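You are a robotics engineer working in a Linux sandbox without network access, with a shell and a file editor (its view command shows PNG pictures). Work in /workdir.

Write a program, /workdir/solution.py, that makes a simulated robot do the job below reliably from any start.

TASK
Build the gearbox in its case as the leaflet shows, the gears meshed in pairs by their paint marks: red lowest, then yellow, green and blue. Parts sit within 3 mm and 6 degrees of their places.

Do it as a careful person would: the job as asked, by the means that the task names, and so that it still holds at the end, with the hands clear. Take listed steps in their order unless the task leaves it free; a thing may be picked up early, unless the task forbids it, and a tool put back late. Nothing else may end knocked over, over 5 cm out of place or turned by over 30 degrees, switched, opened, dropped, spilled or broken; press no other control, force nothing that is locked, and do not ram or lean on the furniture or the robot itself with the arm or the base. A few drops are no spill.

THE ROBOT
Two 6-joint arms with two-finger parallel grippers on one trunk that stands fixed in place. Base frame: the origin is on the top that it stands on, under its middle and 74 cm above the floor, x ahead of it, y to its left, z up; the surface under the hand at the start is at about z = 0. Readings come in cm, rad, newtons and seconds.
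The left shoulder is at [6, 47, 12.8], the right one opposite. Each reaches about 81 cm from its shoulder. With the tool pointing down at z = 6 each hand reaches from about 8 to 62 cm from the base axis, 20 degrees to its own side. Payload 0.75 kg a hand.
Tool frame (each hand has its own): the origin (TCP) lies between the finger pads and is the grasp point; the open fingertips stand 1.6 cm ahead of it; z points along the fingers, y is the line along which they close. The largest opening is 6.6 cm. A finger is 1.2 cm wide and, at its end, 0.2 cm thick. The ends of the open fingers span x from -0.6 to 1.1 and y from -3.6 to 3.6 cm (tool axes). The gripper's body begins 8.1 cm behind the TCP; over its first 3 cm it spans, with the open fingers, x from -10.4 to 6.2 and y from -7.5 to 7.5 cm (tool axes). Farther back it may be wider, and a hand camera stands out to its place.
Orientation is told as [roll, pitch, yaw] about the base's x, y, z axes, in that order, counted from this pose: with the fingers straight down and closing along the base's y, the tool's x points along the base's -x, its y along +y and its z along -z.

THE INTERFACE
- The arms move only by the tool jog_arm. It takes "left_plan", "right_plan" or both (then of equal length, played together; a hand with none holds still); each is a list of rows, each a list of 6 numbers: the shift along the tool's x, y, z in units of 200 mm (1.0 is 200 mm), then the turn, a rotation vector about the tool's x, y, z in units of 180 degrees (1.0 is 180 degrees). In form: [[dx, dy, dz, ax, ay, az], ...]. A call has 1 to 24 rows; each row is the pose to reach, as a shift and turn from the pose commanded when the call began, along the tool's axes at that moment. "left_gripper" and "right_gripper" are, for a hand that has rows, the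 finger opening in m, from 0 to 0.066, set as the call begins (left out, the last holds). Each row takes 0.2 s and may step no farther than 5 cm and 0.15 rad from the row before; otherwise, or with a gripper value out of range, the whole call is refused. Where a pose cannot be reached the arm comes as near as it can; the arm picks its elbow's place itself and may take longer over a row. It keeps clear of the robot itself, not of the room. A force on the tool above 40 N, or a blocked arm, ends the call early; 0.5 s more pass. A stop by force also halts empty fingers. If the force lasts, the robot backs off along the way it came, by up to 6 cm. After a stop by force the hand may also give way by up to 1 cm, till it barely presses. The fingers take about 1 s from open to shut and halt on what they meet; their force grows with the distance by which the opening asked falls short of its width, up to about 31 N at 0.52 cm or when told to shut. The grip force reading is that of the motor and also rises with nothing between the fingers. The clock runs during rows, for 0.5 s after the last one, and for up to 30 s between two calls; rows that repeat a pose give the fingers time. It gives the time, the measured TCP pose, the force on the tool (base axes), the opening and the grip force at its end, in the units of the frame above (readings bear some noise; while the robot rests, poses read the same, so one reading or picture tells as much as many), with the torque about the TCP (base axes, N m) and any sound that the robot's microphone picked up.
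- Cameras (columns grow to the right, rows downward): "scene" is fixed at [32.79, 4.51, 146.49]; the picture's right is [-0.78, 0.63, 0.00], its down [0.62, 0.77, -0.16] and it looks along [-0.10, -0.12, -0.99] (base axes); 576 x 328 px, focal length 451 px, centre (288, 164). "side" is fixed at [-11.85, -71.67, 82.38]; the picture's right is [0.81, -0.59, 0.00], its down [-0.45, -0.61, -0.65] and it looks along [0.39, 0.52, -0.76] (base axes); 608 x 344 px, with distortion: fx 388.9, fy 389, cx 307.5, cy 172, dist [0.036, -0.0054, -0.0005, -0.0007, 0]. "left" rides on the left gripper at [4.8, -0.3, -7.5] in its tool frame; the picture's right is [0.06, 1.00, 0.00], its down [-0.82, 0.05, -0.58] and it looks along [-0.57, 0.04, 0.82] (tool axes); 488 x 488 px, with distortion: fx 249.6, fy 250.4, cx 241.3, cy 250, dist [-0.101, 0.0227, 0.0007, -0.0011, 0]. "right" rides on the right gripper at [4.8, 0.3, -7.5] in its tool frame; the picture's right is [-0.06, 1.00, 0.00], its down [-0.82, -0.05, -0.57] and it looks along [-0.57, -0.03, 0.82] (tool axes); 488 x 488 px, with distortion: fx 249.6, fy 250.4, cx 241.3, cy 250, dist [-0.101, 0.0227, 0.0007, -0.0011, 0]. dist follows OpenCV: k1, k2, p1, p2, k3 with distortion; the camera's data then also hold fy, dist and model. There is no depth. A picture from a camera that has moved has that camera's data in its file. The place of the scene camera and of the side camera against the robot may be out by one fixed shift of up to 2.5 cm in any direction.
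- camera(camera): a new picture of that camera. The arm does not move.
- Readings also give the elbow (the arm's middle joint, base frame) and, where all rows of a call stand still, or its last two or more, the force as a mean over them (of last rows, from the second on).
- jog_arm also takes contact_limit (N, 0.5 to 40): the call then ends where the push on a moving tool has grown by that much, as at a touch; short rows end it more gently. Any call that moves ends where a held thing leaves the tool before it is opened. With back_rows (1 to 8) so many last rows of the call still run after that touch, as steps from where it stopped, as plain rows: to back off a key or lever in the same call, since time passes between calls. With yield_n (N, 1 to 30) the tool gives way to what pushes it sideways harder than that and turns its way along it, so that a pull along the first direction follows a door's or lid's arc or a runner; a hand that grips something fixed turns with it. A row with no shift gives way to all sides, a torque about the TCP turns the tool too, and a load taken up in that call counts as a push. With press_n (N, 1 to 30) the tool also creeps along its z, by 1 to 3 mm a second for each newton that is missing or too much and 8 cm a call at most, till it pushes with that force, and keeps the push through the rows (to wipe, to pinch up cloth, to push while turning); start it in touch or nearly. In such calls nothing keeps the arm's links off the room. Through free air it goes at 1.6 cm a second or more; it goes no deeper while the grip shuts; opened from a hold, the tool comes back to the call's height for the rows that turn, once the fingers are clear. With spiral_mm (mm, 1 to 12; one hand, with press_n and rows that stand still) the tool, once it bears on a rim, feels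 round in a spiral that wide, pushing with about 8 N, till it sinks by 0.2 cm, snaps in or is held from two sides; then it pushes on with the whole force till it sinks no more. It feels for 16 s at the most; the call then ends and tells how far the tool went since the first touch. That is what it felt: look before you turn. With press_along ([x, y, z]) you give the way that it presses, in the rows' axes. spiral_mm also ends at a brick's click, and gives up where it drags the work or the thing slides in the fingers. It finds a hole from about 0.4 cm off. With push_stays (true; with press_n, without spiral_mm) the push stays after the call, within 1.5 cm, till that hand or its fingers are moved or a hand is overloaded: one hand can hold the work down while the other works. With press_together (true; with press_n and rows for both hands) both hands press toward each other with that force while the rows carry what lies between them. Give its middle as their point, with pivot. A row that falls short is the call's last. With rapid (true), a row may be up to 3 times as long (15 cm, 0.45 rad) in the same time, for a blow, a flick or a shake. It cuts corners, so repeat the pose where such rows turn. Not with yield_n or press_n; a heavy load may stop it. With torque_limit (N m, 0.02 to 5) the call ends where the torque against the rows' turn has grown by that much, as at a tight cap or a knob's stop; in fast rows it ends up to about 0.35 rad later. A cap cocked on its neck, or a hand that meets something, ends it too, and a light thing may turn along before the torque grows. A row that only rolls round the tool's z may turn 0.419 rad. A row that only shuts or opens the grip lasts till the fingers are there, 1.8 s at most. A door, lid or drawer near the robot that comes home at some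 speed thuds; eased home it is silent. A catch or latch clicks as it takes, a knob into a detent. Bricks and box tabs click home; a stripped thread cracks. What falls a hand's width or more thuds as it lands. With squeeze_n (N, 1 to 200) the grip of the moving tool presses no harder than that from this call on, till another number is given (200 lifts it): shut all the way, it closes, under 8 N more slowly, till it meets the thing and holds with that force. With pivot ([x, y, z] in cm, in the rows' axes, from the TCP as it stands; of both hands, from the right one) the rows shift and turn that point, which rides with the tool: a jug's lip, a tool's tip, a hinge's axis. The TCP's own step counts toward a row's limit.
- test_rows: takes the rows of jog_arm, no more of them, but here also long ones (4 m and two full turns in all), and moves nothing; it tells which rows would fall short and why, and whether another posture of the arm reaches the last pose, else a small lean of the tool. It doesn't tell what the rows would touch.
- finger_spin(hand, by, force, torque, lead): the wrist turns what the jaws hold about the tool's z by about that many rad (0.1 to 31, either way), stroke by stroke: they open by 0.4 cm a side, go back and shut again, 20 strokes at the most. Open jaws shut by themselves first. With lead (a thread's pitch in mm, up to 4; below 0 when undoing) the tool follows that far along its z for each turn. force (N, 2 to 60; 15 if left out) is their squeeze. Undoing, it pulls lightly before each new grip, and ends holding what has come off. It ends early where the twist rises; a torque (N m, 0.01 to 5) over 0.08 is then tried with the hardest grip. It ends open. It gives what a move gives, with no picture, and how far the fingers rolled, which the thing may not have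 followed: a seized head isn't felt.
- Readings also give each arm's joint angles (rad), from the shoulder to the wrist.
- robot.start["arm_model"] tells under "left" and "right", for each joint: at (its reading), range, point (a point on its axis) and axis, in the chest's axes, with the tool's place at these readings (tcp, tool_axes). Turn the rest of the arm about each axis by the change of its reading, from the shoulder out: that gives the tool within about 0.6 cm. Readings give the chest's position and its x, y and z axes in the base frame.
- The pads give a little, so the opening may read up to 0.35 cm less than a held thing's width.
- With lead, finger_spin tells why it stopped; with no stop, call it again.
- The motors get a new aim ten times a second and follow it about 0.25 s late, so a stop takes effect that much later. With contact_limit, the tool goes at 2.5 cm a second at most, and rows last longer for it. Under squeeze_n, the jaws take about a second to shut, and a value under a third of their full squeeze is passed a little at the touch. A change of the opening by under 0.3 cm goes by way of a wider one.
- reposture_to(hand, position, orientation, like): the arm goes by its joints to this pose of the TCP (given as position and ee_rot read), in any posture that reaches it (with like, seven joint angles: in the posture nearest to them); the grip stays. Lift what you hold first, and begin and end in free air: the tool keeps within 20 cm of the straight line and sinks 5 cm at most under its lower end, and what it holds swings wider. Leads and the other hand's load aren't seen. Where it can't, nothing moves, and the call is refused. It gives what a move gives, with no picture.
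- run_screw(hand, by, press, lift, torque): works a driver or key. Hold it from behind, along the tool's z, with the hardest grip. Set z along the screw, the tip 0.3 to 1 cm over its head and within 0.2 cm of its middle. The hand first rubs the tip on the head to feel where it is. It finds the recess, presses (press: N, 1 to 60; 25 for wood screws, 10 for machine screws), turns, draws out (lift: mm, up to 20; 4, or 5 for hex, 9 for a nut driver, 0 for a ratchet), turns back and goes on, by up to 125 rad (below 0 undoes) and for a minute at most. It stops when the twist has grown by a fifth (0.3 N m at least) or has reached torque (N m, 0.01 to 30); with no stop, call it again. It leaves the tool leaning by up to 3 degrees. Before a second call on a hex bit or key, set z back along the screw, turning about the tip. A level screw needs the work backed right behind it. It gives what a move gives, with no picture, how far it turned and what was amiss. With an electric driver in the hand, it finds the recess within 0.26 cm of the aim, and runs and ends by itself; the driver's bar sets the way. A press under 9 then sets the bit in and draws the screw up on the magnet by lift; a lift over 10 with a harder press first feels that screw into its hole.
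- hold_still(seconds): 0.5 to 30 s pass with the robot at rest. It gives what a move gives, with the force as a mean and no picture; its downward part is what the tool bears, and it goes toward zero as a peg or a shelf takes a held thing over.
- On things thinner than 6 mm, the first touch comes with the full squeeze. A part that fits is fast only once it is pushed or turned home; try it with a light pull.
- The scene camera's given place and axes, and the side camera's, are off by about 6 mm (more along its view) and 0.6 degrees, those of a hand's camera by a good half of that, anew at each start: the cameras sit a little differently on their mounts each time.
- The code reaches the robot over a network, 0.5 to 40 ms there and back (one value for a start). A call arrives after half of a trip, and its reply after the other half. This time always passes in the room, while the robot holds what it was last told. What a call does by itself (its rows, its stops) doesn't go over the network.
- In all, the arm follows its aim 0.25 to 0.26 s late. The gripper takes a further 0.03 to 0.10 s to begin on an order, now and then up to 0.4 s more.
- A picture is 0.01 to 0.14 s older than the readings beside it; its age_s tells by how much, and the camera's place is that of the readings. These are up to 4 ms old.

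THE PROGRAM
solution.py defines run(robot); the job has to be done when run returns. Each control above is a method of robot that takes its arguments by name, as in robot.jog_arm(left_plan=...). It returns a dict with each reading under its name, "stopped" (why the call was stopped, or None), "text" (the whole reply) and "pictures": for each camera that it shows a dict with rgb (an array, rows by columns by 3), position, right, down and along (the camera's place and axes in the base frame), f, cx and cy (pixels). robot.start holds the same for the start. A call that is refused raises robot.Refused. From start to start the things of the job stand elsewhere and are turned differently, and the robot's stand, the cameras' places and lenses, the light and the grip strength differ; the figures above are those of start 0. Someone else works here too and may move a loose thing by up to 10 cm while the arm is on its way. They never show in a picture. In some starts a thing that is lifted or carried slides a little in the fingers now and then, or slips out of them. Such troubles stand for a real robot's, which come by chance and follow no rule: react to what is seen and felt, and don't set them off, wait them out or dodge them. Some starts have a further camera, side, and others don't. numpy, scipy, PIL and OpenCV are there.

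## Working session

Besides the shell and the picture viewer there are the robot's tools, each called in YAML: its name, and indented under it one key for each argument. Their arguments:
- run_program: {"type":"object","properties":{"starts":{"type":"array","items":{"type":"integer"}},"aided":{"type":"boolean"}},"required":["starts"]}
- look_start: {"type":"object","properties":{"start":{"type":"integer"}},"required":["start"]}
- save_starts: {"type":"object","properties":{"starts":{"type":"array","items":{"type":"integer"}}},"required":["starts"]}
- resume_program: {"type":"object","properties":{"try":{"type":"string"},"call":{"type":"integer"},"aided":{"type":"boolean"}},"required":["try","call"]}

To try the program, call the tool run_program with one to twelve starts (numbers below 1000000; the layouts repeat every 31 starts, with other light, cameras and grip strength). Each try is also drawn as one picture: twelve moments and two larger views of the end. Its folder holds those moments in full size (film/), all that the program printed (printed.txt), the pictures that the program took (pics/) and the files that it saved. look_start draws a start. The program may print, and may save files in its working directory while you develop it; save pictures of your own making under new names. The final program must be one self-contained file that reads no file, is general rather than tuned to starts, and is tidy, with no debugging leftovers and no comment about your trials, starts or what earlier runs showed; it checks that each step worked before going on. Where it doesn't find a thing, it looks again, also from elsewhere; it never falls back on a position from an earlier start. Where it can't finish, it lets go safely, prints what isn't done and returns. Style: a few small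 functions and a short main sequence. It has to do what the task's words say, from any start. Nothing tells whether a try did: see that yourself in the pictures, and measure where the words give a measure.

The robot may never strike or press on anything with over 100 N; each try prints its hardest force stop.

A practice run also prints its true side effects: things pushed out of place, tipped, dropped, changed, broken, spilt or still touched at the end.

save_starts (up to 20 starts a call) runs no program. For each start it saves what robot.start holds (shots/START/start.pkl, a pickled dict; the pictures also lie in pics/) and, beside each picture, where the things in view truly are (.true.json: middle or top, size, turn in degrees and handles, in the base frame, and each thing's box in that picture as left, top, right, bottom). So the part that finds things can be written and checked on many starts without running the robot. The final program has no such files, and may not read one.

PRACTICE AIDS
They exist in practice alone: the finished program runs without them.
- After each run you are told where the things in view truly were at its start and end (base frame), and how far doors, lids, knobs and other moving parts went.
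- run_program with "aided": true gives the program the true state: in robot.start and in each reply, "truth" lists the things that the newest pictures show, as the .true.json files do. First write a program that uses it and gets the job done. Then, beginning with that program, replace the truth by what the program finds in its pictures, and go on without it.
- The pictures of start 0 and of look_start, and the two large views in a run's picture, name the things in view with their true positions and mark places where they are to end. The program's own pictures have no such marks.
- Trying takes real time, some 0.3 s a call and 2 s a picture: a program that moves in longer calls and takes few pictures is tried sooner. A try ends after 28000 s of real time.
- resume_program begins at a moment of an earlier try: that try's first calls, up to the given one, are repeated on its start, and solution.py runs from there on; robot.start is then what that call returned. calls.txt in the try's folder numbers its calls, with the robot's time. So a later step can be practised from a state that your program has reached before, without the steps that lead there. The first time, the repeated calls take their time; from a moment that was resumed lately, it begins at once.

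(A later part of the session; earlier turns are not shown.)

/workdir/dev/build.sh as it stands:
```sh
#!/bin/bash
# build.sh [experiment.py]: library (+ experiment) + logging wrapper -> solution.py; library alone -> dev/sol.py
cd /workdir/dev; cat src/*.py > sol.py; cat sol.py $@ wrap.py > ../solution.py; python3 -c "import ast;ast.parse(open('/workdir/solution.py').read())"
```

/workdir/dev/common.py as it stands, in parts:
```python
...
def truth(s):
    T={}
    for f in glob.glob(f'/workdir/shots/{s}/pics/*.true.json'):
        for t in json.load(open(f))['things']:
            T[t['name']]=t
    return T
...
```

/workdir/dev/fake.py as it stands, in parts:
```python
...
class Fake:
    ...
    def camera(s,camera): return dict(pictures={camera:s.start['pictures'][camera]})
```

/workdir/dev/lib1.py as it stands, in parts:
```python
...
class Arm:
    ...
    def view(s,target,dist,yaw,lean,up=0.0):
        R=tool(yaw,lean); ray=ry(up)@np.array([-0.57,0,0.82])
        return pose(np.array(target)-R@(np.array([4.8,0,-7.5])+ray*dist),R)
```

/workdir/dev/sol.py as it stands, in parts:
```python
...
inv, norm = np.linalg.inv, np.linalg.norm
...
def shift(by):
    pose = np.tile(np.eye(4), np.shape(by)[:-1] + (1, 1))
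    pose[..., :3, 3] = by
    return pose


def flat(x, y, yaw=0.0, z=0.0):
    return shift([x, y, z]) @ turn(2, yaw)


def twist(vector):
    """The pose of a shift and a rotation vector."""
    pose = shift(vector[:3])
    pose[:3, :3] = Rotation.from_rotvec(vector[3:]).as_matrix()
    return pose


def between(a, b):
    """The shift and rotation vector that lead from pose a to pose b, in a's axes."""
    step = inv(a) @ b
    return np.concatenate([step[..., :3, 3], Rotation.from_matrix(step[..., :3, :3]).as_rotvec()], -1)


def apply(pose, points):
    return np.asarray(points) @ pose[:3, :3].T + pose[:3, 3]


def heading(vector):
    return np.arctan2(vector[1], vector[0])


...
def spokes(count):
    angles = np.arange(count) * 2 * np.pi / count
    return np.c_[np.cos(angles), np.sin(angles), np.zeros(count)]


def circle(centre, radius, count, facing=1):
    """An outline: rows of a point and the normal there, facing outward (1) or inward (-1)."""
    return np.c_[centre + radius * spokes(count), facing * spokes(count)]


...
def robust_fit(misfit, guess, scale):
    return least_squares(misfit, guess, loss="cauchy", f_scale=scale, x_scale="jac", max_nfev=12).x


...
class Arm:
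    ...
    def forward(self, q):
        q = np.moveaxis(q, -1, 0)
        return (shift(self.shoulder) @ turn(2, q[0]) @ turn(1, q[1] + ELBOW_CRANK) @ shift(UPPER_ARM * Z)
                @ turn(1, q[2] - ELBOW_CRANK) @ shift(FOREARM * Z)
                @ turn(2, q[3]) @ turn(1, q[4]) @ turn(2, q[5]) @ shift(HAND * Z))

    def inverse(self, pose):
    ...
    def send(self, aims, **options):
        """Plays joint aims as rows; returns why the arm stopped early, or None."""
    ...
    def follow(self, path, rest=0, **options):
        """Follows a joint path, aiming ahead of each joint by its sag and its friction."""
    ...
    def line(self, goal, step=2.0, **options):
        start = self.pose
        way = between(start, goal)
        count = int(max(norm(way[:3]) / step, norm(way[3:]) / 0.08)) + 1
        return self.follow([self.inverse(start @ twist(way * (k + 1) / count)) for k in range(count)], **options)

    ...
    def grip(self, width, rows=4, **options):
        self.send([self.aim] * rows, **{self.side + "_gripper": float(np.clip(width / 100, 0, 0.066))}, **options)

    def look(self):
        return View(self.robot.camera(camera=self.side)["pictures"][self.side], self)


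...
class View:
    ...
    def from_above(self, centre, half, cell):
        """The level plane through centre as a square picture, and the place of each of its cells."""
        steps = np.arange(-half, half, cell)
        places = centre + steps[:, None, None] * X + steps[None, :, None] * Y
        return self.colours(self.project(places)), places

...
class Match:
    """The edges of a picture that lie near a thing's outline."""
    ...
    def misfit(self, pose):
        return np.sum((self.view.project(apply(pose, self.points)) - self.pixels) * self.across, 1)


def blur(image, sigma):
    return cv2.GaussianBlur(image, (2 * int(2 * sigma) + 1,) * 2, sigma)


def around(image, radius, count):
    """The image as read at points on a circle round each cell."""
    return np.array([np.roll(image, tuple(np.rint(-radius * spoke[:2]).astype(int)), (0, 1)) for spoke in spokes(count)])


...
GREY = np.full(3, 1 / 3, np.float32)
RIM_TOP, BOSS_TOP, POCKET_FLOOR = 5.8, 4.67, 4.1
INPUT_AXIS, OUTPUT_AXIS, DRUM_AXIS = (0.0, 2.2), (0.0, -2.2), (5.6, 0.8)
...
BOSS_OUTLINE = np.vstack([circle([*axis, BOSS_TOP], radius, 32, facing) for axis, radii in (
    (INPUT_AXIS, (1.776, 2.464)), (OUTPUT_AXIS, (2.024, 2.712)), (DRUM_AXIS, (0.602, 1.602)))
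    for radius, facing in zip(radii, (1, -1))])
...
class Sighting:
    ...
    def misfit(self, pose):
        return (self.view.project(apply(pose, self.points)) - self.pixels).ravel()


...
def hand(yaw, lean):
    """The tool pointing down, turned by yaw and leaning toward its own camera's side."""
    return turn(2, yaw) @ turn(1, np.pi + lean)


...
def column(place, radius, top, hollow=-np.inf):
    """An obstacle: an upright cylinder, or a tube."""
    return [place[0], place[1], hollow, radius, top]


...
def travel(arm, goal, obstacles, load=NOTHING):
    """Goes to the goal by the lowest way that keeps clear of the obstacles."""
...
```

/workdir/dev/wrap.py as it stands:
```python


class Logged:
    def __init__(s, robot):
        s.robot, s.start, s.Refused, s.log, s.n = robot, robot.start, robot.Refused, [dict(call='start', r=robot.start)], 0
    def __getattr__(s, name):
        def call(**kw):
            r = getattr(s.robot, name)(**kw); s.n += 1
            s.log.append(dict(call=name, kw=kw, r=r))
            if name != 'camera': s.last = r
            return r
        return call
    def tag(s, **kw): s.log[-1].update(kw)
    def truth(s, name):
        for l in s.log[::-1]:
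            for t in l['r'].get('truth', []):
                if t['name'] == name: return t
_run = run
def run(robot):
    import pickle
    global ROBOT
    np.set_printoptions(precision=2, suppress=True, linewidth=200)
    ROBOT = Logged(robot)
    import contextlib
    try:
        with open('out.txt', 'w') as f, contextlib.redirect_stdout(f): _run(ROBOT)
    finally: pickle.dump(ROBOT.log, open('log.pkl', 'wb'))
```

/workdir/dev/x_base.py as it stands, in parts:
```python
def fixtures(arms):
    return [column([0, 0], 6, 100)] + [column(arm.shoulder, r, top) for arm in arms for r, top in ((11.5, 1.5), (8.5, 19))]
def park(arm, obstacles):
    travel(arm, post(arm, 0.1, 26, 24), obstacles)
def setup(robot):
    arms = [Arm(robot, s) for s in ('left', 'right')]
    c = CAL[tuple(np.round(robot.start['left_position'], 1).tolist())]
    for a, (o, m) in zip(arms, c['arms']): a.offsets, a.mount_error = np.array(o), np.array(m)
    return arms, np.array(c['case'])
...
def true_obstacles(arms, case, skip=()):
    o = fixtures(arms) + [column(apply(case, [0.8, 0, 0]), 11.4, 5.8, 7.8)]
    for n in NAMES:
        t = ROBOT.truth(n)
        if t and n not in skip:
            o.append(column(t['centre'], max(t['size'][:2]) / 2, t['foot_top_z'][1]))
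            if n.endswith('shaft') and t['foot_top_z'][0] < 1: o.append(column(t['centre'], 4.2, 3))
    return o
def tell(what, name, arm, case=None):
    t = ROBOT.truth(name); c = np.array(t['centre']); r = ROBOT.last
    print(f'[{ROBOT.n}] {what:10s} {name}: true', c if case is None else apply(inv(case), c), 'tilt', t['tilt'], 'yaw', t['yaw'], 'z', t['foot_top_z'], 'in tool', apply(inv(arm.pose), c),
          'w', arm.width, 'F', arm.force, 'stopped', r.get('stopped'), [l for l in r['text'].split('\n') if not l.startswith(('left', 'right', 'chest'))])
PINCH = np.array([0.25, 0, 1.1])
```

View /workdir/pics/a.png

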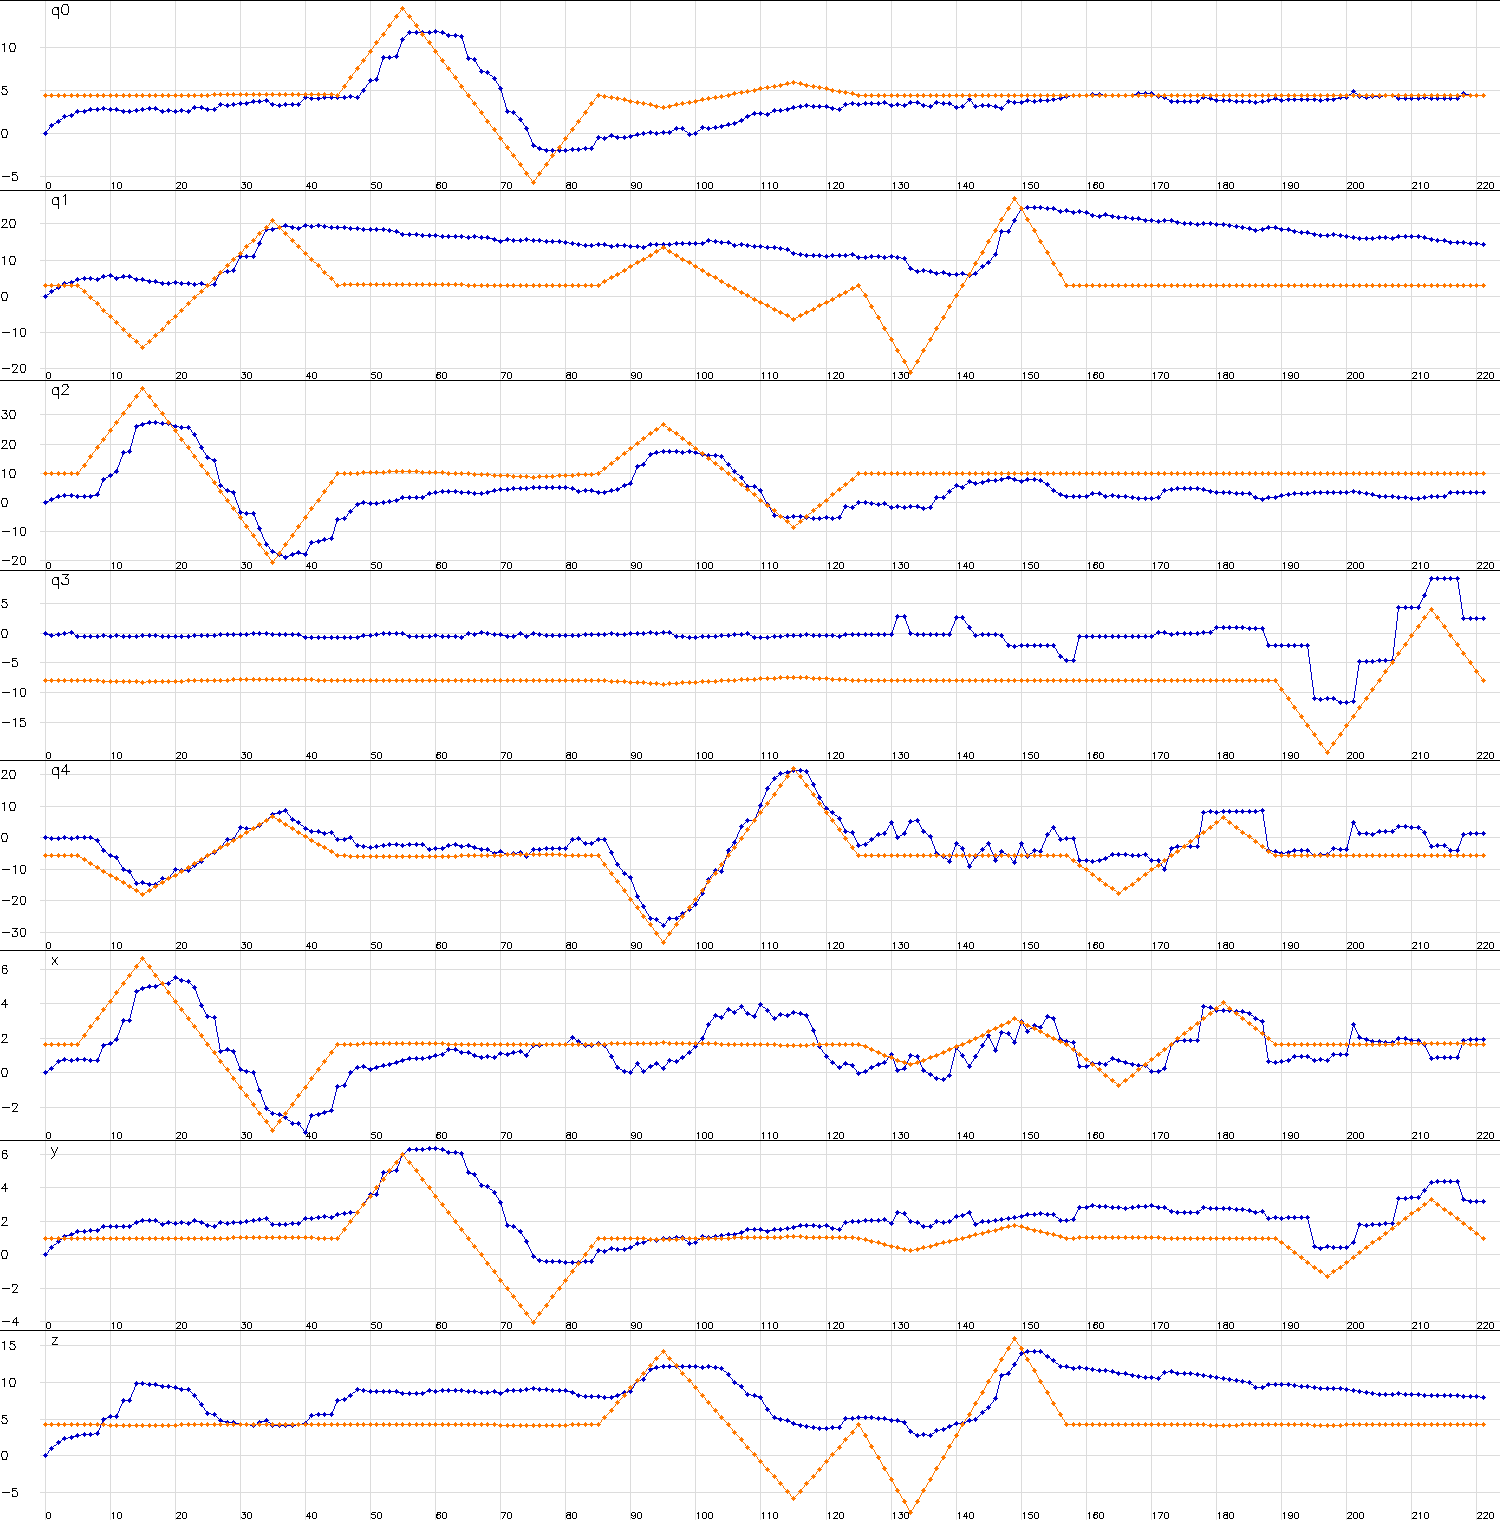

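```bash
cd /workdir/dev; cat > x_fit.py <<'E'

TINTS = dict(red=(1, -0.8, -0.2), yellow=(0.4, 0.6, -1), green=(-0.8, 1, -0.2), blue=(-0.8, -0.2, 1))
def band(inner, outer, z, centre=(0, 0)):
    return np.vstack([circle([*centre, z], inner, 36), circle([*centre, z], outer, 36, -1)])
def refine(view, pose, outline, tint, free, reaches=(6, 3, 2)):
    for reach in reaches:
        m = Match(view, pose, outline, reach, np.float32(tint), 6)
        basis = np.eye(6)[list(free)]
        if len(m.points) < 10: return pose, 0, 9
        x = robust_fit(lambda v: m.misfit(pose @ twist(v @ basis)), np.zeros(len(free)), reach / 4)
        pose = pose @ twist(x @ basis)
    return pose, len(m.points), np.median(np.abs(m.misfit(pose)))
def seek(view, pose, inner, outer, z, tint, half=1.5):
    image, places = view.from_above(apply(pose, [0, 0, z]), half + outer, 0.05)
    score = np.nanmean(around(blur(image @ np.float32(tint), 1.5), (inner + outer) / 2 / 0.05, 16), 0)
    score[norm(places - apply(pose, [0, 0, z]), axis=-1) > half] = np.nan
    p = places.reshape(-1, 3)[np.nanargmax(score)]
    return shift(p - apply(pose, [0, 0, z])) @ pose
RINGS = {'small ball bearing': (1.07, 1.41, 1.1, 'red'), 'large ball bearing': (1.175, 1.67, 1.1, 'red'), 'small shaft washer': (0.73, 1.365, 0.2, 'yellow'), 'large shaft washer': (0.84, 1.45, 0.2, 'yellow')}
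for c in TINTS:
    RINGS[f'{c} marked input gear'] = (0.92, 1.25, 1.7, c); RINGS[f'{c} marked output gear'] = (0.96, 1.25, 1.7, c)
def ring_pose(view, name, pose, free):
    a, b, z, c = RINGS[name]
    return refine(view, seek(view, pose, a, b, z, TINTS[c]), band(a, b, z), TINTS[c], free, (3, 2))
def nudge(arm, offsets, **kw):
    base = arm.forward(arm.aim)
    return arm.send([arm.inverse(shift(o) @ base) for o in offsets], **kw)
def settle(arm, point, target, within, tries=8):
    for k in range(tries):
        miss = target - apply(arm.pose, point)
        if norm(miss[:2]) < within and abs(miss[2]) < 0.12: break
        nudge(arm, [miss * (1 if k < 2 else 1.3)])
    return k
E
cat > x3.py <<'E'

def run(robot):
    arms, case0 = setup(robot)
    for arm in arms: park(arm, fixtures(arms) + [column([0, 0], 200, 14.5)])
    robot.camera(camera='scene')
    jobs = [('small ball bearing', 0, INPUT_AXIS, 0.7, 1.75, BOSS_TOP, POCKET_FLOOR), ('large ball bearing', 1, OUTPUT_AXIS, 0.7, 2.0, BOSS_TOP, POCKET_FLOOR)]
    for name, k, axis, gz, radius, entry, seat in jobs:
        arm = arms[k]; t = ROBOT.truth(name); obst = true_obstacles(arms, case0, [name])
        P = flat(*t['centre'][:2], z=t['foot_top_z'][0]); opening = min(2 * radius + 1.4, 6.6)
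        G = lambda P: shift(P[:3, 3] + gz * Z) @ hand(heading(P[:3, 3] - arm.shoulder), 0.0) @ shift(-PINCH)
        arm.grip(opening)
        travel(arm, shift(5 * Z) @ G(P), obst); v = arm.look(); robot.tag(tag='before', part=name)
        P, n, e = ring_pose(v, name, P, (0, 1)); print('seen', P[:3, 3], n, e, ring_pose(v, name, P, (0, 1, 2))[0][:3, 3])
        arm.line(shift(0.3 * Z) @ G(P), 1.0); print(settle(arm, PINCH, P[:3, 3] + gz * Z, 0.1)); tell('down', name, arm)
        arm.grip(0); held0 = inv(arm.pose) @ P; print('held0', held0[:3, 3], held0[:3, 2])
        arm.line(shift(5 * Z) @ arm.pose, 1.0)
        Q = case0 @ flat(*axis, z=entry)
        travel(arm, shift(3 * Z) @ G(Q) @ shift([-4, 0, 0]), obst, apply(held0, radius * spokes(8)))
        v = arm.look(); robot.tag(tag='over', part=name)
        case, n, e = refine(v, case0, BOSS_OUTLINE, GREY, (0, 1, 5), (3, 2)); print('case', between(case0, case), n, e)
        Q = case @ flat(*axis, z=entry); F = G(Q)
        def show(w):
            v = arm.look(); robot.tag(tag=w, part=name)
            p, n, e = ring_pose(v, name, v.tool @ held0, (0, 1, 2, 3, 4)); h = inv(v.tool) @ p
            print(w, 'held', h[:3, 3], np.degrees(h[:2, 2]), n, round(e, 2), 'rel', (p[:3, 3] - Q[:3, 3]) @ F[:3, :3], 'F', arm.force, 'true', ROBOT.truth(name)['centre'], ROBOT.truth(name)['tilt'])
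            return h
        for trial, (off, depth, amp) in enumerate([((0, 0), 0.3, 0.25), ((0.15, 0), 0.3, 0.25), ((0, 0.15), 0.3, 0.4), ((-0.15, 0), 0.6, 0.4), ((0, 0), 0.6, 0.4)]):
            held = show('start'); point = held[:3, 3]; target = Q[:3, 3] + F[:3, :2] @ off
            arm.line(shift(target + 0.3 * Z - apply(F, point)) @ F, 0.7); print('trial', trial, off, depth, amp, settle(arm, point, target + 0.2 * Z, 0.05))
            show('hover')
            arm.line(shift(-(0.2 + depth) * Z) @ arm.pose, 0.15); show('touch')
            for w in range(3):
                a = np.arange(1, 24) * 2 * np.pi / 8; r = amp * np.sin(np.arange(1, 24) / 24 * np.pi)
                nudge(arm, list(np.c_[r * np.cos(a), r * np.sin(a), 0 * a]) + [np.zeros(3)]); show('wiggle')
            if trial < 4: arm.line(shift(1.5 * Z) @ arm.pose, 0.3)
        arm.grip(arm.width + 0.8); tell('opened', name, arm, case)
        arm.line(shift(5 * Z) @ arm.pose, 1.0); arm.look(); robot.tag(tag='after', part=name); tell('left', name, arm, case)
        park(arm, obst)
E
./build.sh x_cal.py x_base.py x_fit.py x3.py;  cd /tmp/w; PYTHONPATH=$PYTHONPATH:/workdir:/workdir/dev python3 -c "import fake,solution; solution.run(fake.Fake(21))" 2>&1 | tail -5
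```

```text
    p = places.reshape(-1, 3)[np.nanargmax(score)]
                              ~~~~~~~~~~~~^^^^^^^
    raise ValueError("All-NaN slice encountered")
ValueError: All-NaN slice encountered
```

run_program:
  starts: [21]
  aided: true

```text
start 21: the program ran to its end; ended at 316 s after 235 calls; force stops 0; side effects: none; picture: runs/010_start21/film.png
truly, at the start (base frame, cm): small ball bearing middle [33.8, 46.4, 0.6], turned 30.0 degrees; input shaft middle [27.8, 27.7, 7.0], turned -96.0 degrees; red marked input gear middle [25.6, 16.6, 0.9], turned -63.0 degrees; yellow marked input gear middle [15.1, 18.2, 0.9], turned -66.0 degrees; green marked input gear middle [19.8, 32.8, 0.9], turned 91.0 degrees; blue marked input gear middle [4.9, 29.7, 0.9], turned 146.0 degrees; small shaft washer middle [20.7, 40.0, 1.5], turned -103.0 degrees; large ball bearing middle [19.8, -39.4, 0.6], turned -9.0 degrees; output shaft middle [39.6, -15.6, 6.4], turned -66.0 degrees; red marked output gear middle [9.8, -29.4, 0.9], turned -71.0 degrees; yellow marked output gear middle [19.6, -18.7, 0.9], turned -77.0 degrees; green marked output gear middle [21.0, -29.4, 0.9], turned 29.0 degrees; blue marked output gear middle [28.6, -20.8, 0.9], turned -21.0 degrees; large shaft washer middle [28.6, -31.2, 1.5], turned -87.0 degrees; selector drum middle [53.0, 27.9, 5.1], turned 9.0 degrees; bearing plate middle [41.8, -34.7, 0.5], turned -146.0 degrees
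truly, at the end (base frame, cm): small ball bearing middle [27.0, 2.2, 4.7], turned -32.0 degrees; input shaft middle [27.8, 27.7, 7.0], turned -96.0 degrees; red marked input gear middle [25.6, 16.6, 0.9], turned -63.0 degrees; yellow marked input gear middle [15.1, 18.2, 0.9], turned -66.0 degrees; green marked input gear middle [19.8, 32.8, 0.9], turned 91.0 degrees; blue marked input gear middle [4.9, 29.7, 0.9], turned 146.0 degrees; small shaft washer middle [20.7, 40.0, 1.5], turned -103.0 degrees; large ball bearing middle [27.0, -2.2, 4.7], turned 26.0 degrees; output shaft middle [39.6, -15.6, 6.4], turned -66.0 degrees; red marked output gear middle [9.8, -29.4, 0.9], turned -71.0 degrees; yellow marked output gear middle [19.6, -18.7, 0.9], turned -77.0 degrees; green marked output gear middle [21.0, -29.4, 0.9], turned 29.0 degrees; blue marked output gear middle [28.6, -20.8, 0.9], turned -21.0 degrees; large shaft washer middle [28.6, -31.2, 1.5], turned -87.0 degrees; selector drum middle [53.0, 27.9, 5.1], turned 9.0 degrees; bearing plate middle [41.8, -34.7, 0.5], turned -146.0 degrees
solution.py:564: RuntimeWarning: Mean of empty slice
  score = np.nanmean(around(blur(image @ np.float32(tint), 1.5), (inner + outer) / 2 / 0.05, 16), 0)
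```

```bash
cd /workdir/dev; cat ../runs/010_start21/out.txt
```

```text
seen [33.74 46.68  0.  ] 72 0.1507563076784217 [33.74 46.68  0.  ]
1
[8] down       small ball bearing: true [33.8 46.4  0.6] tilt 0 yaw 30.0 z [0.0, 1.1] in tool [ 0.14 -0.33  1.15] w 4.9 F [ 0.8 -0.8  2.6] stopped None ['clock: 12.1']
held0 [ 0.2  -0.07  1.7 ] [-0. -0. -1.]
case [-0.01  0.05  0.    0.    0.   -0.  ] 140 0.15107168693220857
start held [0.19 0.01 1.76] [ 0.03 -0.29] 62 0.15 rel [-4.2   0.9  -3.26] F [-5.7 10.7 -1.5] true [29.6, -1.3, 8.4] 1
trial 0 (0, 0) 0.3 0.25 7
hover held [0.21 0.   1.74] [-0.26  0.18] 62 0.17 rel [ 0.33  0.01 -0.13] F [-0.7  2.8 -3.2] true [26.9, 2.4, 5.2] 0
touch held [0.18 0.   1.78] [0.26 0.32] 62 0.18 rel [0.16 0.03 0.02] F [ 1.1 -2.8  2.5] true [27.0, 2.3, 5.1] 0
wiggle held [0.2  0.01 1.75] [-0.21  0.07] 62 0.2 rel [0.14 0.03 0.04] F [-1.3  2.5  3.6] true [27.0, 2.3, 5.1] 0
wiggle held [0.2  0.01 1.76] [-0.06 -0.14] 62 0.17 rel [0.14 0.03 0.05] F [ 1.8 -2.4  5.1] true [27.0, 2.3, 5.1] 0
wiggle held [0.21 0.   1.74] [-0.29  0.18] 62 0.15 rel [0.15 0.02 0.03] F [ 1.9 -4.5  5.1] true [27.0, 2.3, 5.1] 0
start held [0.21 0.01 1.75] [-0.7   0.11] 62 0.22 rel [ 0.49  0.01 -0.9 ] F [-0.2 -0.1 -4.6] true [26.8, 2.6, 6.0] 1
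trial 1 (0.15, 0) 0.3 0.25 7
hover held [0.21 0.   1.74] [-0.59  0.2 ] 62 0.23 rel [-0.23  0.   -0.48] F [ 0.6 -1.5  1.8] true [27.1, 1.9, 5.6] 0
touch held [ 0.18 -0.    1.77] [0.14 0.33] 62 0.2 rel [-0.48  0.03 -0.16] F [ 1.1 -1.   2.3] true [27.3, 1.7, 5.3] 1
wiggle held [0.2  0.   1.75] [-0.16  0.25] 62 0.17 rel [-0.48  0.03 -0.09] F [-0.6  2.7  4. ] true [27.3, 1.7, 5.2] 1
wiggle held [ 0.21 -0.    1.74] [-0.41  0.56] 62 0.15 rel [-0.5   0.01 -0.1 ] F [ 3.1 -5.1  6.2] true [27.3, 1.7, 5.2] 1
wiggle held [0.19 0.   1.76] [-0.03  0.33] 62 0.16 rel [-0.51  0.02 -0.08] F [-0.7  3.   3.1] true [27.3, 1.7, 5.2] 1
start held [0.2  0.   1.75] [-0.22  0.2 ] 62 0.16 rel [-0.35  0.01 -0.91] F [ 0.6 -0.8 -4.5] true [27.2, 1.8, 6.1] 0
trial 2 (0, 0.15) 0.3 0.4 7
hover held [0.21 0.   1.74] [-0.37  0.07] 62 0.16 rel [0.17 0.   0.01] F [  5.7 -10.9   0.6] true [27.0, 2.2, 5.1] 1
touch held [0.2  0.01 1.76] [-0.15 -0.03] 62 0.18 rel [0.11 0.01 0.04] F [ 3.3 -4.8  8.3] true [27.0, 2.2, 5.1] 1
wiggle held [0.2  0.   1.75] [-0.29  0.21] 62 0.21 rel [ 0.04 -0.02  0.03] F [ 1.2 -0.6  3. ] true [27.0, 2.1, 5.1] 2
wiggle held [0.2  0.01 1.75] [-0.23  0.02] 62 0.2 rel [ 0.1  -0.02  0.05] F [-0.9  5.2  2. ] true [27.0, 2.2, 5.1] 2
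wiggle held [0.22 0.   1.73] [-0.53  0.16] 62 0.22 rel [ 0.11 -0.03  0.04] F [-3.2  6.9  1.8] true [27.0, 2.2, 5.1] 2
start held [0.19 0.01 1.76] [ 0.03 -0.21] 62 0.14 rel [ 0.36 -0.   -0.85] F [ 0.4 -0.7 -3.7] true [26.8, 2.5, 6.0] 1
trial 3 (-0.15, 0) 0.6 0.4 7
hover held [0.18 0.   1.77] [ 0.33 -0.03] 62 0.22 rel [-0.23  0.07 -0.58] F [-3.5 10.1 -0.5] true [27.2, 2.0, 5.8] 0
touch held [0.21 0.   1.73] [-0.41  0.16] 62 0.16 rel [-0.39  0.03 -0.11] F [-1.   4.4  3.8] true [27.2, 1.7, 5.2] 1
wiggle held [0.21 0.   1.74] [-0.04  0.12] 62 0.18 rel [-0.51 -0.08 -0.11] F [-0.7  1.9  6. ] true [27.2, 1.6, 5.2] 1
wiggle held [0.2  0.   1.75] [0.11 0.4 ] 62 0.14 rel [-0.64 -0.1  -0.11] F [ 2.2 -2.1  6.4] true [27.2, 1.5, 5.2] 1
wiggle held [0.21 0.01 1.73] [0.02 0.09] 62 0.2 rel [-0.65 -0.11 -0.12] F [ 0.  -1.2  4.3] true [27.2, 1.5, 5.2] 1
start held [0.18 0.   1.77] [0.55 0.19] 62 0.17 rel [-0.51 -0.11 -0.81] F [ 0.1 -0.1 -4. ] true [27.1, 1.6, 6.0] 0
trial 4 (0, 0) 0.6 0.4 7
hover held [0.21 0.   1.74] [-0.06  0.34] 62 0.17 rel [-0.23 -0.01 -0.39] F [ 0.5 -2.   3.3] true [27.1, 1.9, 5.5] 2
touch held [0.22 0.01 1.73] [-0.34 -0.11] 62 0.17 rel [-0.11 -0.01 -0.07] F [ 1.  -2.2  4.8] true [27.1, 2.0, 5.2] 2
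wiggle held [0.17 0.01 1.74] [3.16 0.13] 62 0.19 rel [-0.09 -0.01  0.02] F [ 1.5 -2.9  4.6] true [27.0, 2.1, 5.1] 5
wiggle held [ 0.17 -0.    1.74] [3.44 0.62] 62 0.2 rel [-0.09 -0.01  0.03] F [-0.6  1.9  4.2] true [27.0, 2.1, 5.1] 5
wiggle held [ 0.17 -0.01  1.73] [3.76 0.77] 62 0.2 rel [-0.1  -0.01  0.04] F [0.1 0.9 2.6] true [27.1, 2.1, 5.1] 5
[113] opened     small ball bearing: true [-0.17  1.87  5.  ] tilt 11 yaw -33.0 z [4.0, 5.9] in tool [ 0.06 -0.6   1.37] w 4.17 F [ 2.1 -0.1  3.9] stopped None ['clock: 153.2']
[115] left       small ball bearing: true [-0.17  1.87  5.  ] tilt 11 yaw -33.0 z [4.0, 5.9] in tool [ 0.02 -0.15  5.79] w 4.19 F [ 0.4 -1.1 -3.4] stopped None ['clock: 155.0']
seen [ 20.05 -39.11   0.  ] 72 0.1402778160073359 [ 20.04 -39.12   0.04]
7
[128] down       large ball bearing: true [ 19.8 -39.4   0.6] tilt 0 yaw -9.0 z [0.0, 1.1] in tool [ 0.93 -0.13  1.22] w 5.4 F [ 5.6  0.5 -0.4] stopped None ['clock: 170.4']
held0 [ 0.57 -0.1   1.81] [ 0.02  0.   -1.  ]
case [-0.02  0.03  0.    0.    0.   -0.  ] 88 0.24713806672127586
start held [0.5  0.07 1.79] [0.78 0.73] 62 0.17 rel [-3.66  0.08 -2.3 ] F [ -4.5 -11.8  -3.1] true [28.5, 1.2, 7.5] 1
trial 0 (0, 0) 0.3 0.25 7
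hover held [0.53 0.06 1.75] [0.29 1.06] 62 0.18 rel [ 0.25 -0.02 -0.11] F [ 2.2  3.5 -2.5] true [26.9, -2.4, 5.3] 1
touch held [0.49 0.07 1.81] [1.18 0.26] 62 0.21 rel [ 0.05 -0.03  0.08] F [2.6 4.3 5.8] true [27.0, -2.2, 5.1] 2
wiggle held [0.5  0.07 1.8 ] [0.93 0.49] 62 0.14 rel [ 0.05 -0.01  0.06] F [-0.4 -1.   1.6] true [27.0, -2.2, 5.1] 2
wiggle held [0.51 0.07 1.78] [0.53 0.7 ] 62 0.19 rel [ 0.07 -0.02  0.05] F [3.4 7.5 6.4] true [27.0, -2.2, 5.1] 2
wiggle held [0.51 0.07 1.78] [0.38 0.8 ] 62 0.14 rel [ 0.07 -0.    0.01] F [-0.8 -1.7  2.7] true [27.0, -2.2, 5.1] 2
start held [0.49 0.07 1.8 ] [1.07 0.47] 62 0.17 rel [ 0.29  0.08 -0.88] F [ 0.4  0.9 -4.6] true [26.8, -2.4, 6.1] 1
trial 1 (0.15, 0) 0.3 0.25 7
hover held [0.49 0.07 1.8 ] [1.04 0.64] 62 0.18 rel [-0.13 -0.17 -0.42] F [-1.3 -1.2  1.4] true [27.2, -2.1, 5.6] 2
touch held [0.5  0.07 1.8 ] [0.76 0.66] 62 0.14 rel [-0.25 -0.19 -0.05] F [-0.6  2.4  1.5] true [27.3, -2.0, 5.3] 2
wiggle held [0.51 0.08 1.78] [0.64 0.05] 62 0.16 rel [-0.27 -0.2  -0.05] F [0.3 4.7 5.3] true [27.3, -2.0, 5.2] 2
wiggle held [0.51 0.08 1.79] [0.66 0.42] 62 0.13 rel [-0.27 -0.2  -0.05] F [0.6 2.8 4.2] true [27.3, -2.0, 5.2] 2
wiggle held [0.49 0.07 1.81] [0.94 0.21] 62 0.13 rel [-0.3  -0.23 -0.05] F [-0.1  0.2  5.6] true [27.3, -2.0, 5.2] 2
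start held [0.51 0.08 1.79] [0.66 0.45] 62 0.13 rel [-0.21 -0.21 -1.04] F [-0.7  0.9 -5.9] true [27.3, -2.1, 6.2] 1
trial 2 (0, 0.15) 0.3 0.4 7
hover held [0.5  0.07 1.79] [0.69 0.54] 62 0.18 rel [0.02 0.11 0.05] F [4.5 8.5 4. ] true [26.9, -2.1, 5.1] 2
touch held [0.51 0.07 1.78] [0.69 0.3 ] 62 0.15 rel [0.02 0.11 0.03] F [2.5 4.8 6.6] true [26.9, -2.1, 5.1] 2
wiggle held [0.49 0.07 1.8 ] [1.08 0.32] 62 0.15 rel [-0.04  0.08  0.07] F [0.6 3.3 4.6] true [27.0, -2.1, 5.1] 2
wiggle held [0.51 0.06 1.79] [0.69 0.85] 62 0.18 rel [-0.03  0.08  0.06] F [3.4 5.3 6.9] true [27.0, -2.1, 5.1] 2
wiggle held [0.52 0.07 1.77] [0.44 0.52] 62 0.15 rel [-0.09  0.05  0.03] F [2.  5.4 6.7] true [27.0, -2.1, 5.1] 2
start held [0.51 0.07 1.78] [0.41 0.41] 62 0.12 rel [ 0.08  0.16 -0.99] F [-0.2  0.  -5.1] true [26.9, -2.2, 6.2] 2
trial 3 (-0.15, 0) 0.6 0.4 7
hover held [0.5  0.07 1.8 ] [0.61 0.33] 62 0.14 rel [-0.55 -0.01 -0.55] F [0.2 2.8 2.4] true [27.3, -1.7, 5.8] 2
touch held [0.5  0.07 1.79] [0.65 0.49] 62 0.16 rel [-0.72 -0.04 -0.06] F [-2.4 -6.2  4.3] true [27.4, -1.6, 5.2] 2
wiggle held [0.49 0.07 1.79] [1.05 0.78] 62 0.15 rel [-0.85 -0.09 -0.05] F [-1.5 -3.3  4. ] true [27.5, -1.5, 5.2] 2
wiggle held [0.5  0.07 1.8 ] [0.75 0.63] 62 0.14 rel [-0.85 -0.11 -0.06] F [-3.  -5.5  3. ] true [27.5, -1.5, 5.2] 2
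wiggle held [0.52 0.07 1.77] [0.49 0.66] 62 0.18 rel [-0.84 -0.09 -0.07] F [1.  2.6 5. ] true [27.5, -1.5, 5.2] 2
start held [0.51 0.07 1.78] [0.67 0.67] 62 0.18 rel [-0.77 -0.18 -0.89] F [ 0.2  0.  -4.9] true [27.5, -1.5, 6.1] 2
trial 4 (0, 0) 0.6 0.4 7
hover held [0.5  0.08 1.79] [0.76 0.4 ] 62 0.15 rel [0.02 0.05 0.04] F [5.  9.9 0.2] true [27.0, -2.2, 5.2] 2
touch held [0.5  0.08 1.79] [0.83 0.31] 62 0.13 rel [-0.05  0.06  0.04] F [ 1.2  3.6 10. ] true [27.0, -2.2, 5.2] 3
wiggle held [0.5  0.07 1.8 ] [0.86 0.57] 62 0.18 rel [-0.05  0.04  0.05] F [-0.3 -0.6  7.1] true [27.0, -2.1, 5.2] 3
wiggle held [0.5  0.07 1.79] [0.88 0.38] 62 0.18 rel [-0.13  0.04  0.04] F [2.4 4.4 6.1] true [27.0, -2.1, 5.2] 3
wiggle held [0.5  0.07 1.79] [0.98 0.39] 62 0.2 rel [-0.12  0.06  0.02] F [ 0.3 -1.7  6.9] true [27.0, -2.1, 5.2] 3
[232] opened     large ball bearing: true [-0.2  -2.41  5.1 ] tilt 8 yaw 26.0 z [4.2, 6.0] in tool [ 0.9  -0.27  1.29] w 4.67 F [1.1 3.7 8.6] stopped None ['clock: 310.0']
[234] left       large ball bearing: true [-0.2  -2.51  4.7 ] tilt 0 yaw 26.0 z [4.1, 5.2] in tool [ 1.06 -0.25  5.88] w 4.69 F [-0.1 -0.4 -4. ] stopped None ['clock: 311.7']
```

```bash
cd /workdir/dev; cat >> x_fit.py <<'E'
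def approach(arm, goal, point, within, tries=4):
    q, above = arm.inverse(goal), arm.inverse(shift(0.9 * Z) @ goal)
    back = above - np.where(q > above - 1e-4, 1, -1) * 0.007; out = []
    for k in range(tries):
        arm.follow([back, back, (back + q) / 2, q])
        miss = (apply(arm.pose, point) - apply(goal, point)) @ goal[:3, :3]; out.append(miss)
        if norm(miss[:2]) < within and abs(miss[2]) < 0.2: break
    print('  approach', *out)
def wiggle(arm, amp, down, roll=0.0, n=16):
    a = np.arange(1, n + 1) * 2 * np.pi / 8; r = amp * np.sin(np.arange(1, n + 1) / n * np.pi); base = arm.forward(arm.aim)
    return arm.send([arm.inverse(shift([r[k] * np.cos(a[k]), r[k] * np.sin(a[k]), -down * (k + 1) / n]) @ base) for k in range(n)])
E
cat > x4.py <<'E'

def run(robot):
    arms, case0 = setup(robot)
    for arm in arms: park(arm, fixtures(arms) + [column([0, 0], 200, 14.5)])
    robot.camera(camera='scene')
    jobs = [('small ball bearing', 0, INPUT_AXIS, 0.95, BOSS_TOP, POCKET_FLOOR), ('large ball bearing', 1, OUTPUT_AXIS, 0.95, BOSS_TOP, POCKET_FLOOR),
            ('input shaft', 0, INPUT_AXIS, 10.7, 5.2, 1), ('output shaft', 1, OUTPUT_AXIS, 9.5, 5.2, 1),
            ('red marked input gear', 0, INPUT_AXIS, 0.8, None, 5.2), ('red marked output gear', 1, OUTPUT_AXIS, 0.8, None, 5.2)]
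    for name, k, axis, gz, entry, seat in jobs:
        arm = arms[k]; t = ROBOT.truth(name); obst = true_obstacles(arms, case0, [name]); radius = t['size'][0] / 2
        P = flat(*np.add(t['centre'][:2], [(0.05, 0.28), (0.22, 0.29)][k]), z=t['foot_top_z'][0]); opening = min(2 * radius + 1.4, 6.6)
        if entry is None: entry = ROBOT.truth(['input shaft', 'output shaft'][k])['foot_top_z'][1]
        G = lambda P: shift(P[:3, 3] + gz * Z) @ hand(heading(P[:3, 3] - arm.shoulder), 0.12 if norm((P0[:3, 3] - arm.shoulder)[:2]) < 19 else 0.0) @ shift(-PINCH)
        P0 = P
        arm.grip(opening, 1)
        travel(arm, shift(5 * Z) @ G(P), obst)
        if name in RINGS:
            v = arm.look(); robot.tag(tag='before', part=name)
            P, n, e = ring_pose(v, name, P, (0, 1)); print('seen', P[:3, 3], n, e)
        arm.line(shift(0.9 * Z) @ G(P), 1.5); approach(arm, G(P), PINCH, 0.15); tell('down', name, arm)
        arm.grip(0, 1); held = inv(arm.pose) @ P; held[1, 3] = 0; print('held0', held[:3, 3], arm.width)
        arm.line(shift(4 * Z) @ arm.pose, 1.0)
        Q = case0 @ flat(*axis, z=entry)
        travel(arm, shift(2 * Z) @ G(Q), obst, apply(held, radius * spokes(8)))
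        v = arm.look(); robot.tag(tag='over', part=name)
        if name in RINGS:
            p, n, e = ring_pose(v, name, v.tool @ held, (0, 1, 2, 3, 4)); held = inv(v.tool) @ p; print('held', held[:3, 3], np.degrees(held[:2, 2]), n, e)
        point = held[:3, 3]; F = G(Q); F = shift(Q[:3, 3] - apply(F, point)) @ F
        def show(w):
            t = ROBOT.truth(name); print(f'  [{robot.n}]', w, 'rel', (apply(arm.pose, point) - Q[:3, 3]) @ F[:3, :3], 'lag', (arm.forward(arm.aim) - arm.forward(arm.motors))[:3, 3], 'F', arm.force, 'true', t['centre'], t['tilt'], t['yaw'], t['foot_top_z'])
        approach(arm, shift(0.3 * Z) @ F, point, 0.07); show('hover')
        nudge(arm, [-0.2 * i * Z for i in range(1, 6)]); show('touch')
        for w in range(12):
            z = arm.pose[2, 3]
            wiggle(arm, 0.35, 0.3 if w < 1 else 1.0, n=16 if w < 1 else 8); show('wiggle')
            if z - arm.pose[2, 3] < 0.15: break
        arm.send([arm.motors + arm.sag] * 2); show('relaxed')
        arm.grip(arm.width + 0.7, 1); show('opened')
        arm.line(shift((max(entry + 3 - arm.pose[2, 3], 0) + 4) * Z) @ arm.pose, 1.5); arm.look(); robot.tag(tag='after', part=name); show('left')
        for s in ('input shaft', 'output shaft'): print('     ', ROBOT.truth(s))
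        park(arm, true_obstacles(arms, case0))
E
./build.sh x_cal.py x_base.py x_fit.py x4.py
```

```text
(no output)
```

run_program:
  starts: [21]
  aided: true

```text
start 21: the program ran to its end; ended at 231 s after 138 calls; force stops 0; side effects: none; picture: runs/011_start21/film.png
truly, at the start (base frame, cm): small ball bearing middle [33.8, 46.4, 0.6], turned 30.0 degrees; input shaft middle [27.8, 27.7, 7.0], turned -96.0 degrees; red marked input gear middle [25.6, 16.6, 0.9], turned -63.0 degrees; yellow marked input gear middle [15.1, 18.2, 0.9], turned -66.0 degrees; green marked input gear middle [19.8, 32.8, 0.9], turned 91.0 degrees; blue marked input gear middle [4.9, 29.7, 0.9], turned 146.0 degrees; small shaft washer middle [20.7, 40.0, 1.5], turned -103.0 degrees; large ball bearing middle [19.8, -39.4, 0.6], turned -9.0 degrees; output shaft middle [39.6, -15.6, 6.4], turned -66.0 degrees; red marked output gear middle [9.8, -29.4, 0.9], turned -71.0 degrees; yellow marked output gear middle [19.6, -18.7, 0.9], turned -77.0 degrees; green marked output gear middle [21.0, -29.4, 0.9], turned 29.0 degrees; blue marked output gear middle [28.6, -20.8, 0.9], turned -21.0 degrees; large shaft washer middle [28.6, -31.2, 1.5], turned -87.0 degrees; selector drum middle [53.0, 27.9, 5.1], turned 9.0 degrees; bearing plate middle [41.8, -34.7, 0.5], turned -146.0 degrees
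truly, at the end (base frame, cm): small ball bearing middle [27.0, 2.2, 4.7], turned -36.0 degrees; input shaft middle [27.0, 2.3, 8.4], turned -121.0 degrees; red marked input gear middle [27.0, 2.3, 6.1], turned -79.0 degrees; yellow marked input gear middle [15.1, 18.2, 0.9], turned -66.0 degrees; green marked input gear middle [19.8, 32.8, 0.9], turned 91.0 degrees; blue marked input gear middle [4.9, 29.7, 0.9], turned 146.0 degrees; small shaft washer middle [20.7, 40.0, 1.5], turned -103.0 degrees; large ball bearing middle [27.0, -2.2, 4.7], turned 22.0 degrees; output shaft middle [27.0, -2.3, 7.8], turned -42.0 degrees; red marked output gear middle [27.0, -2.3, 6.8], turned -84.0 degrees; yellow marked output gear middle [19.6, -18.7, 0.9], turned -77.0 degrees; green marked output gear middle [21.0, -29.4, 0.9], turned 29.0 degrees; blue marked output gear middle [28.6, -20.8, 0.9], turned -21.0 degrees; large shaft washer middle [28.6, -31.2, 1.5], turned -87.0 degrees; selector drum middle [53.0, 27.9, 5.1], turned 9.0 degrees; bearing plate middle [41.8, -34.7, 0.5], turned -146.0 degrees
solution.py:564: RuntimeWarning: Mean of empty slice
  score = np.nanmean(around(blur(image @ np.float32(tint), 1.5), (inner + outer) / 2 / 0.05, 16), 0)
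```

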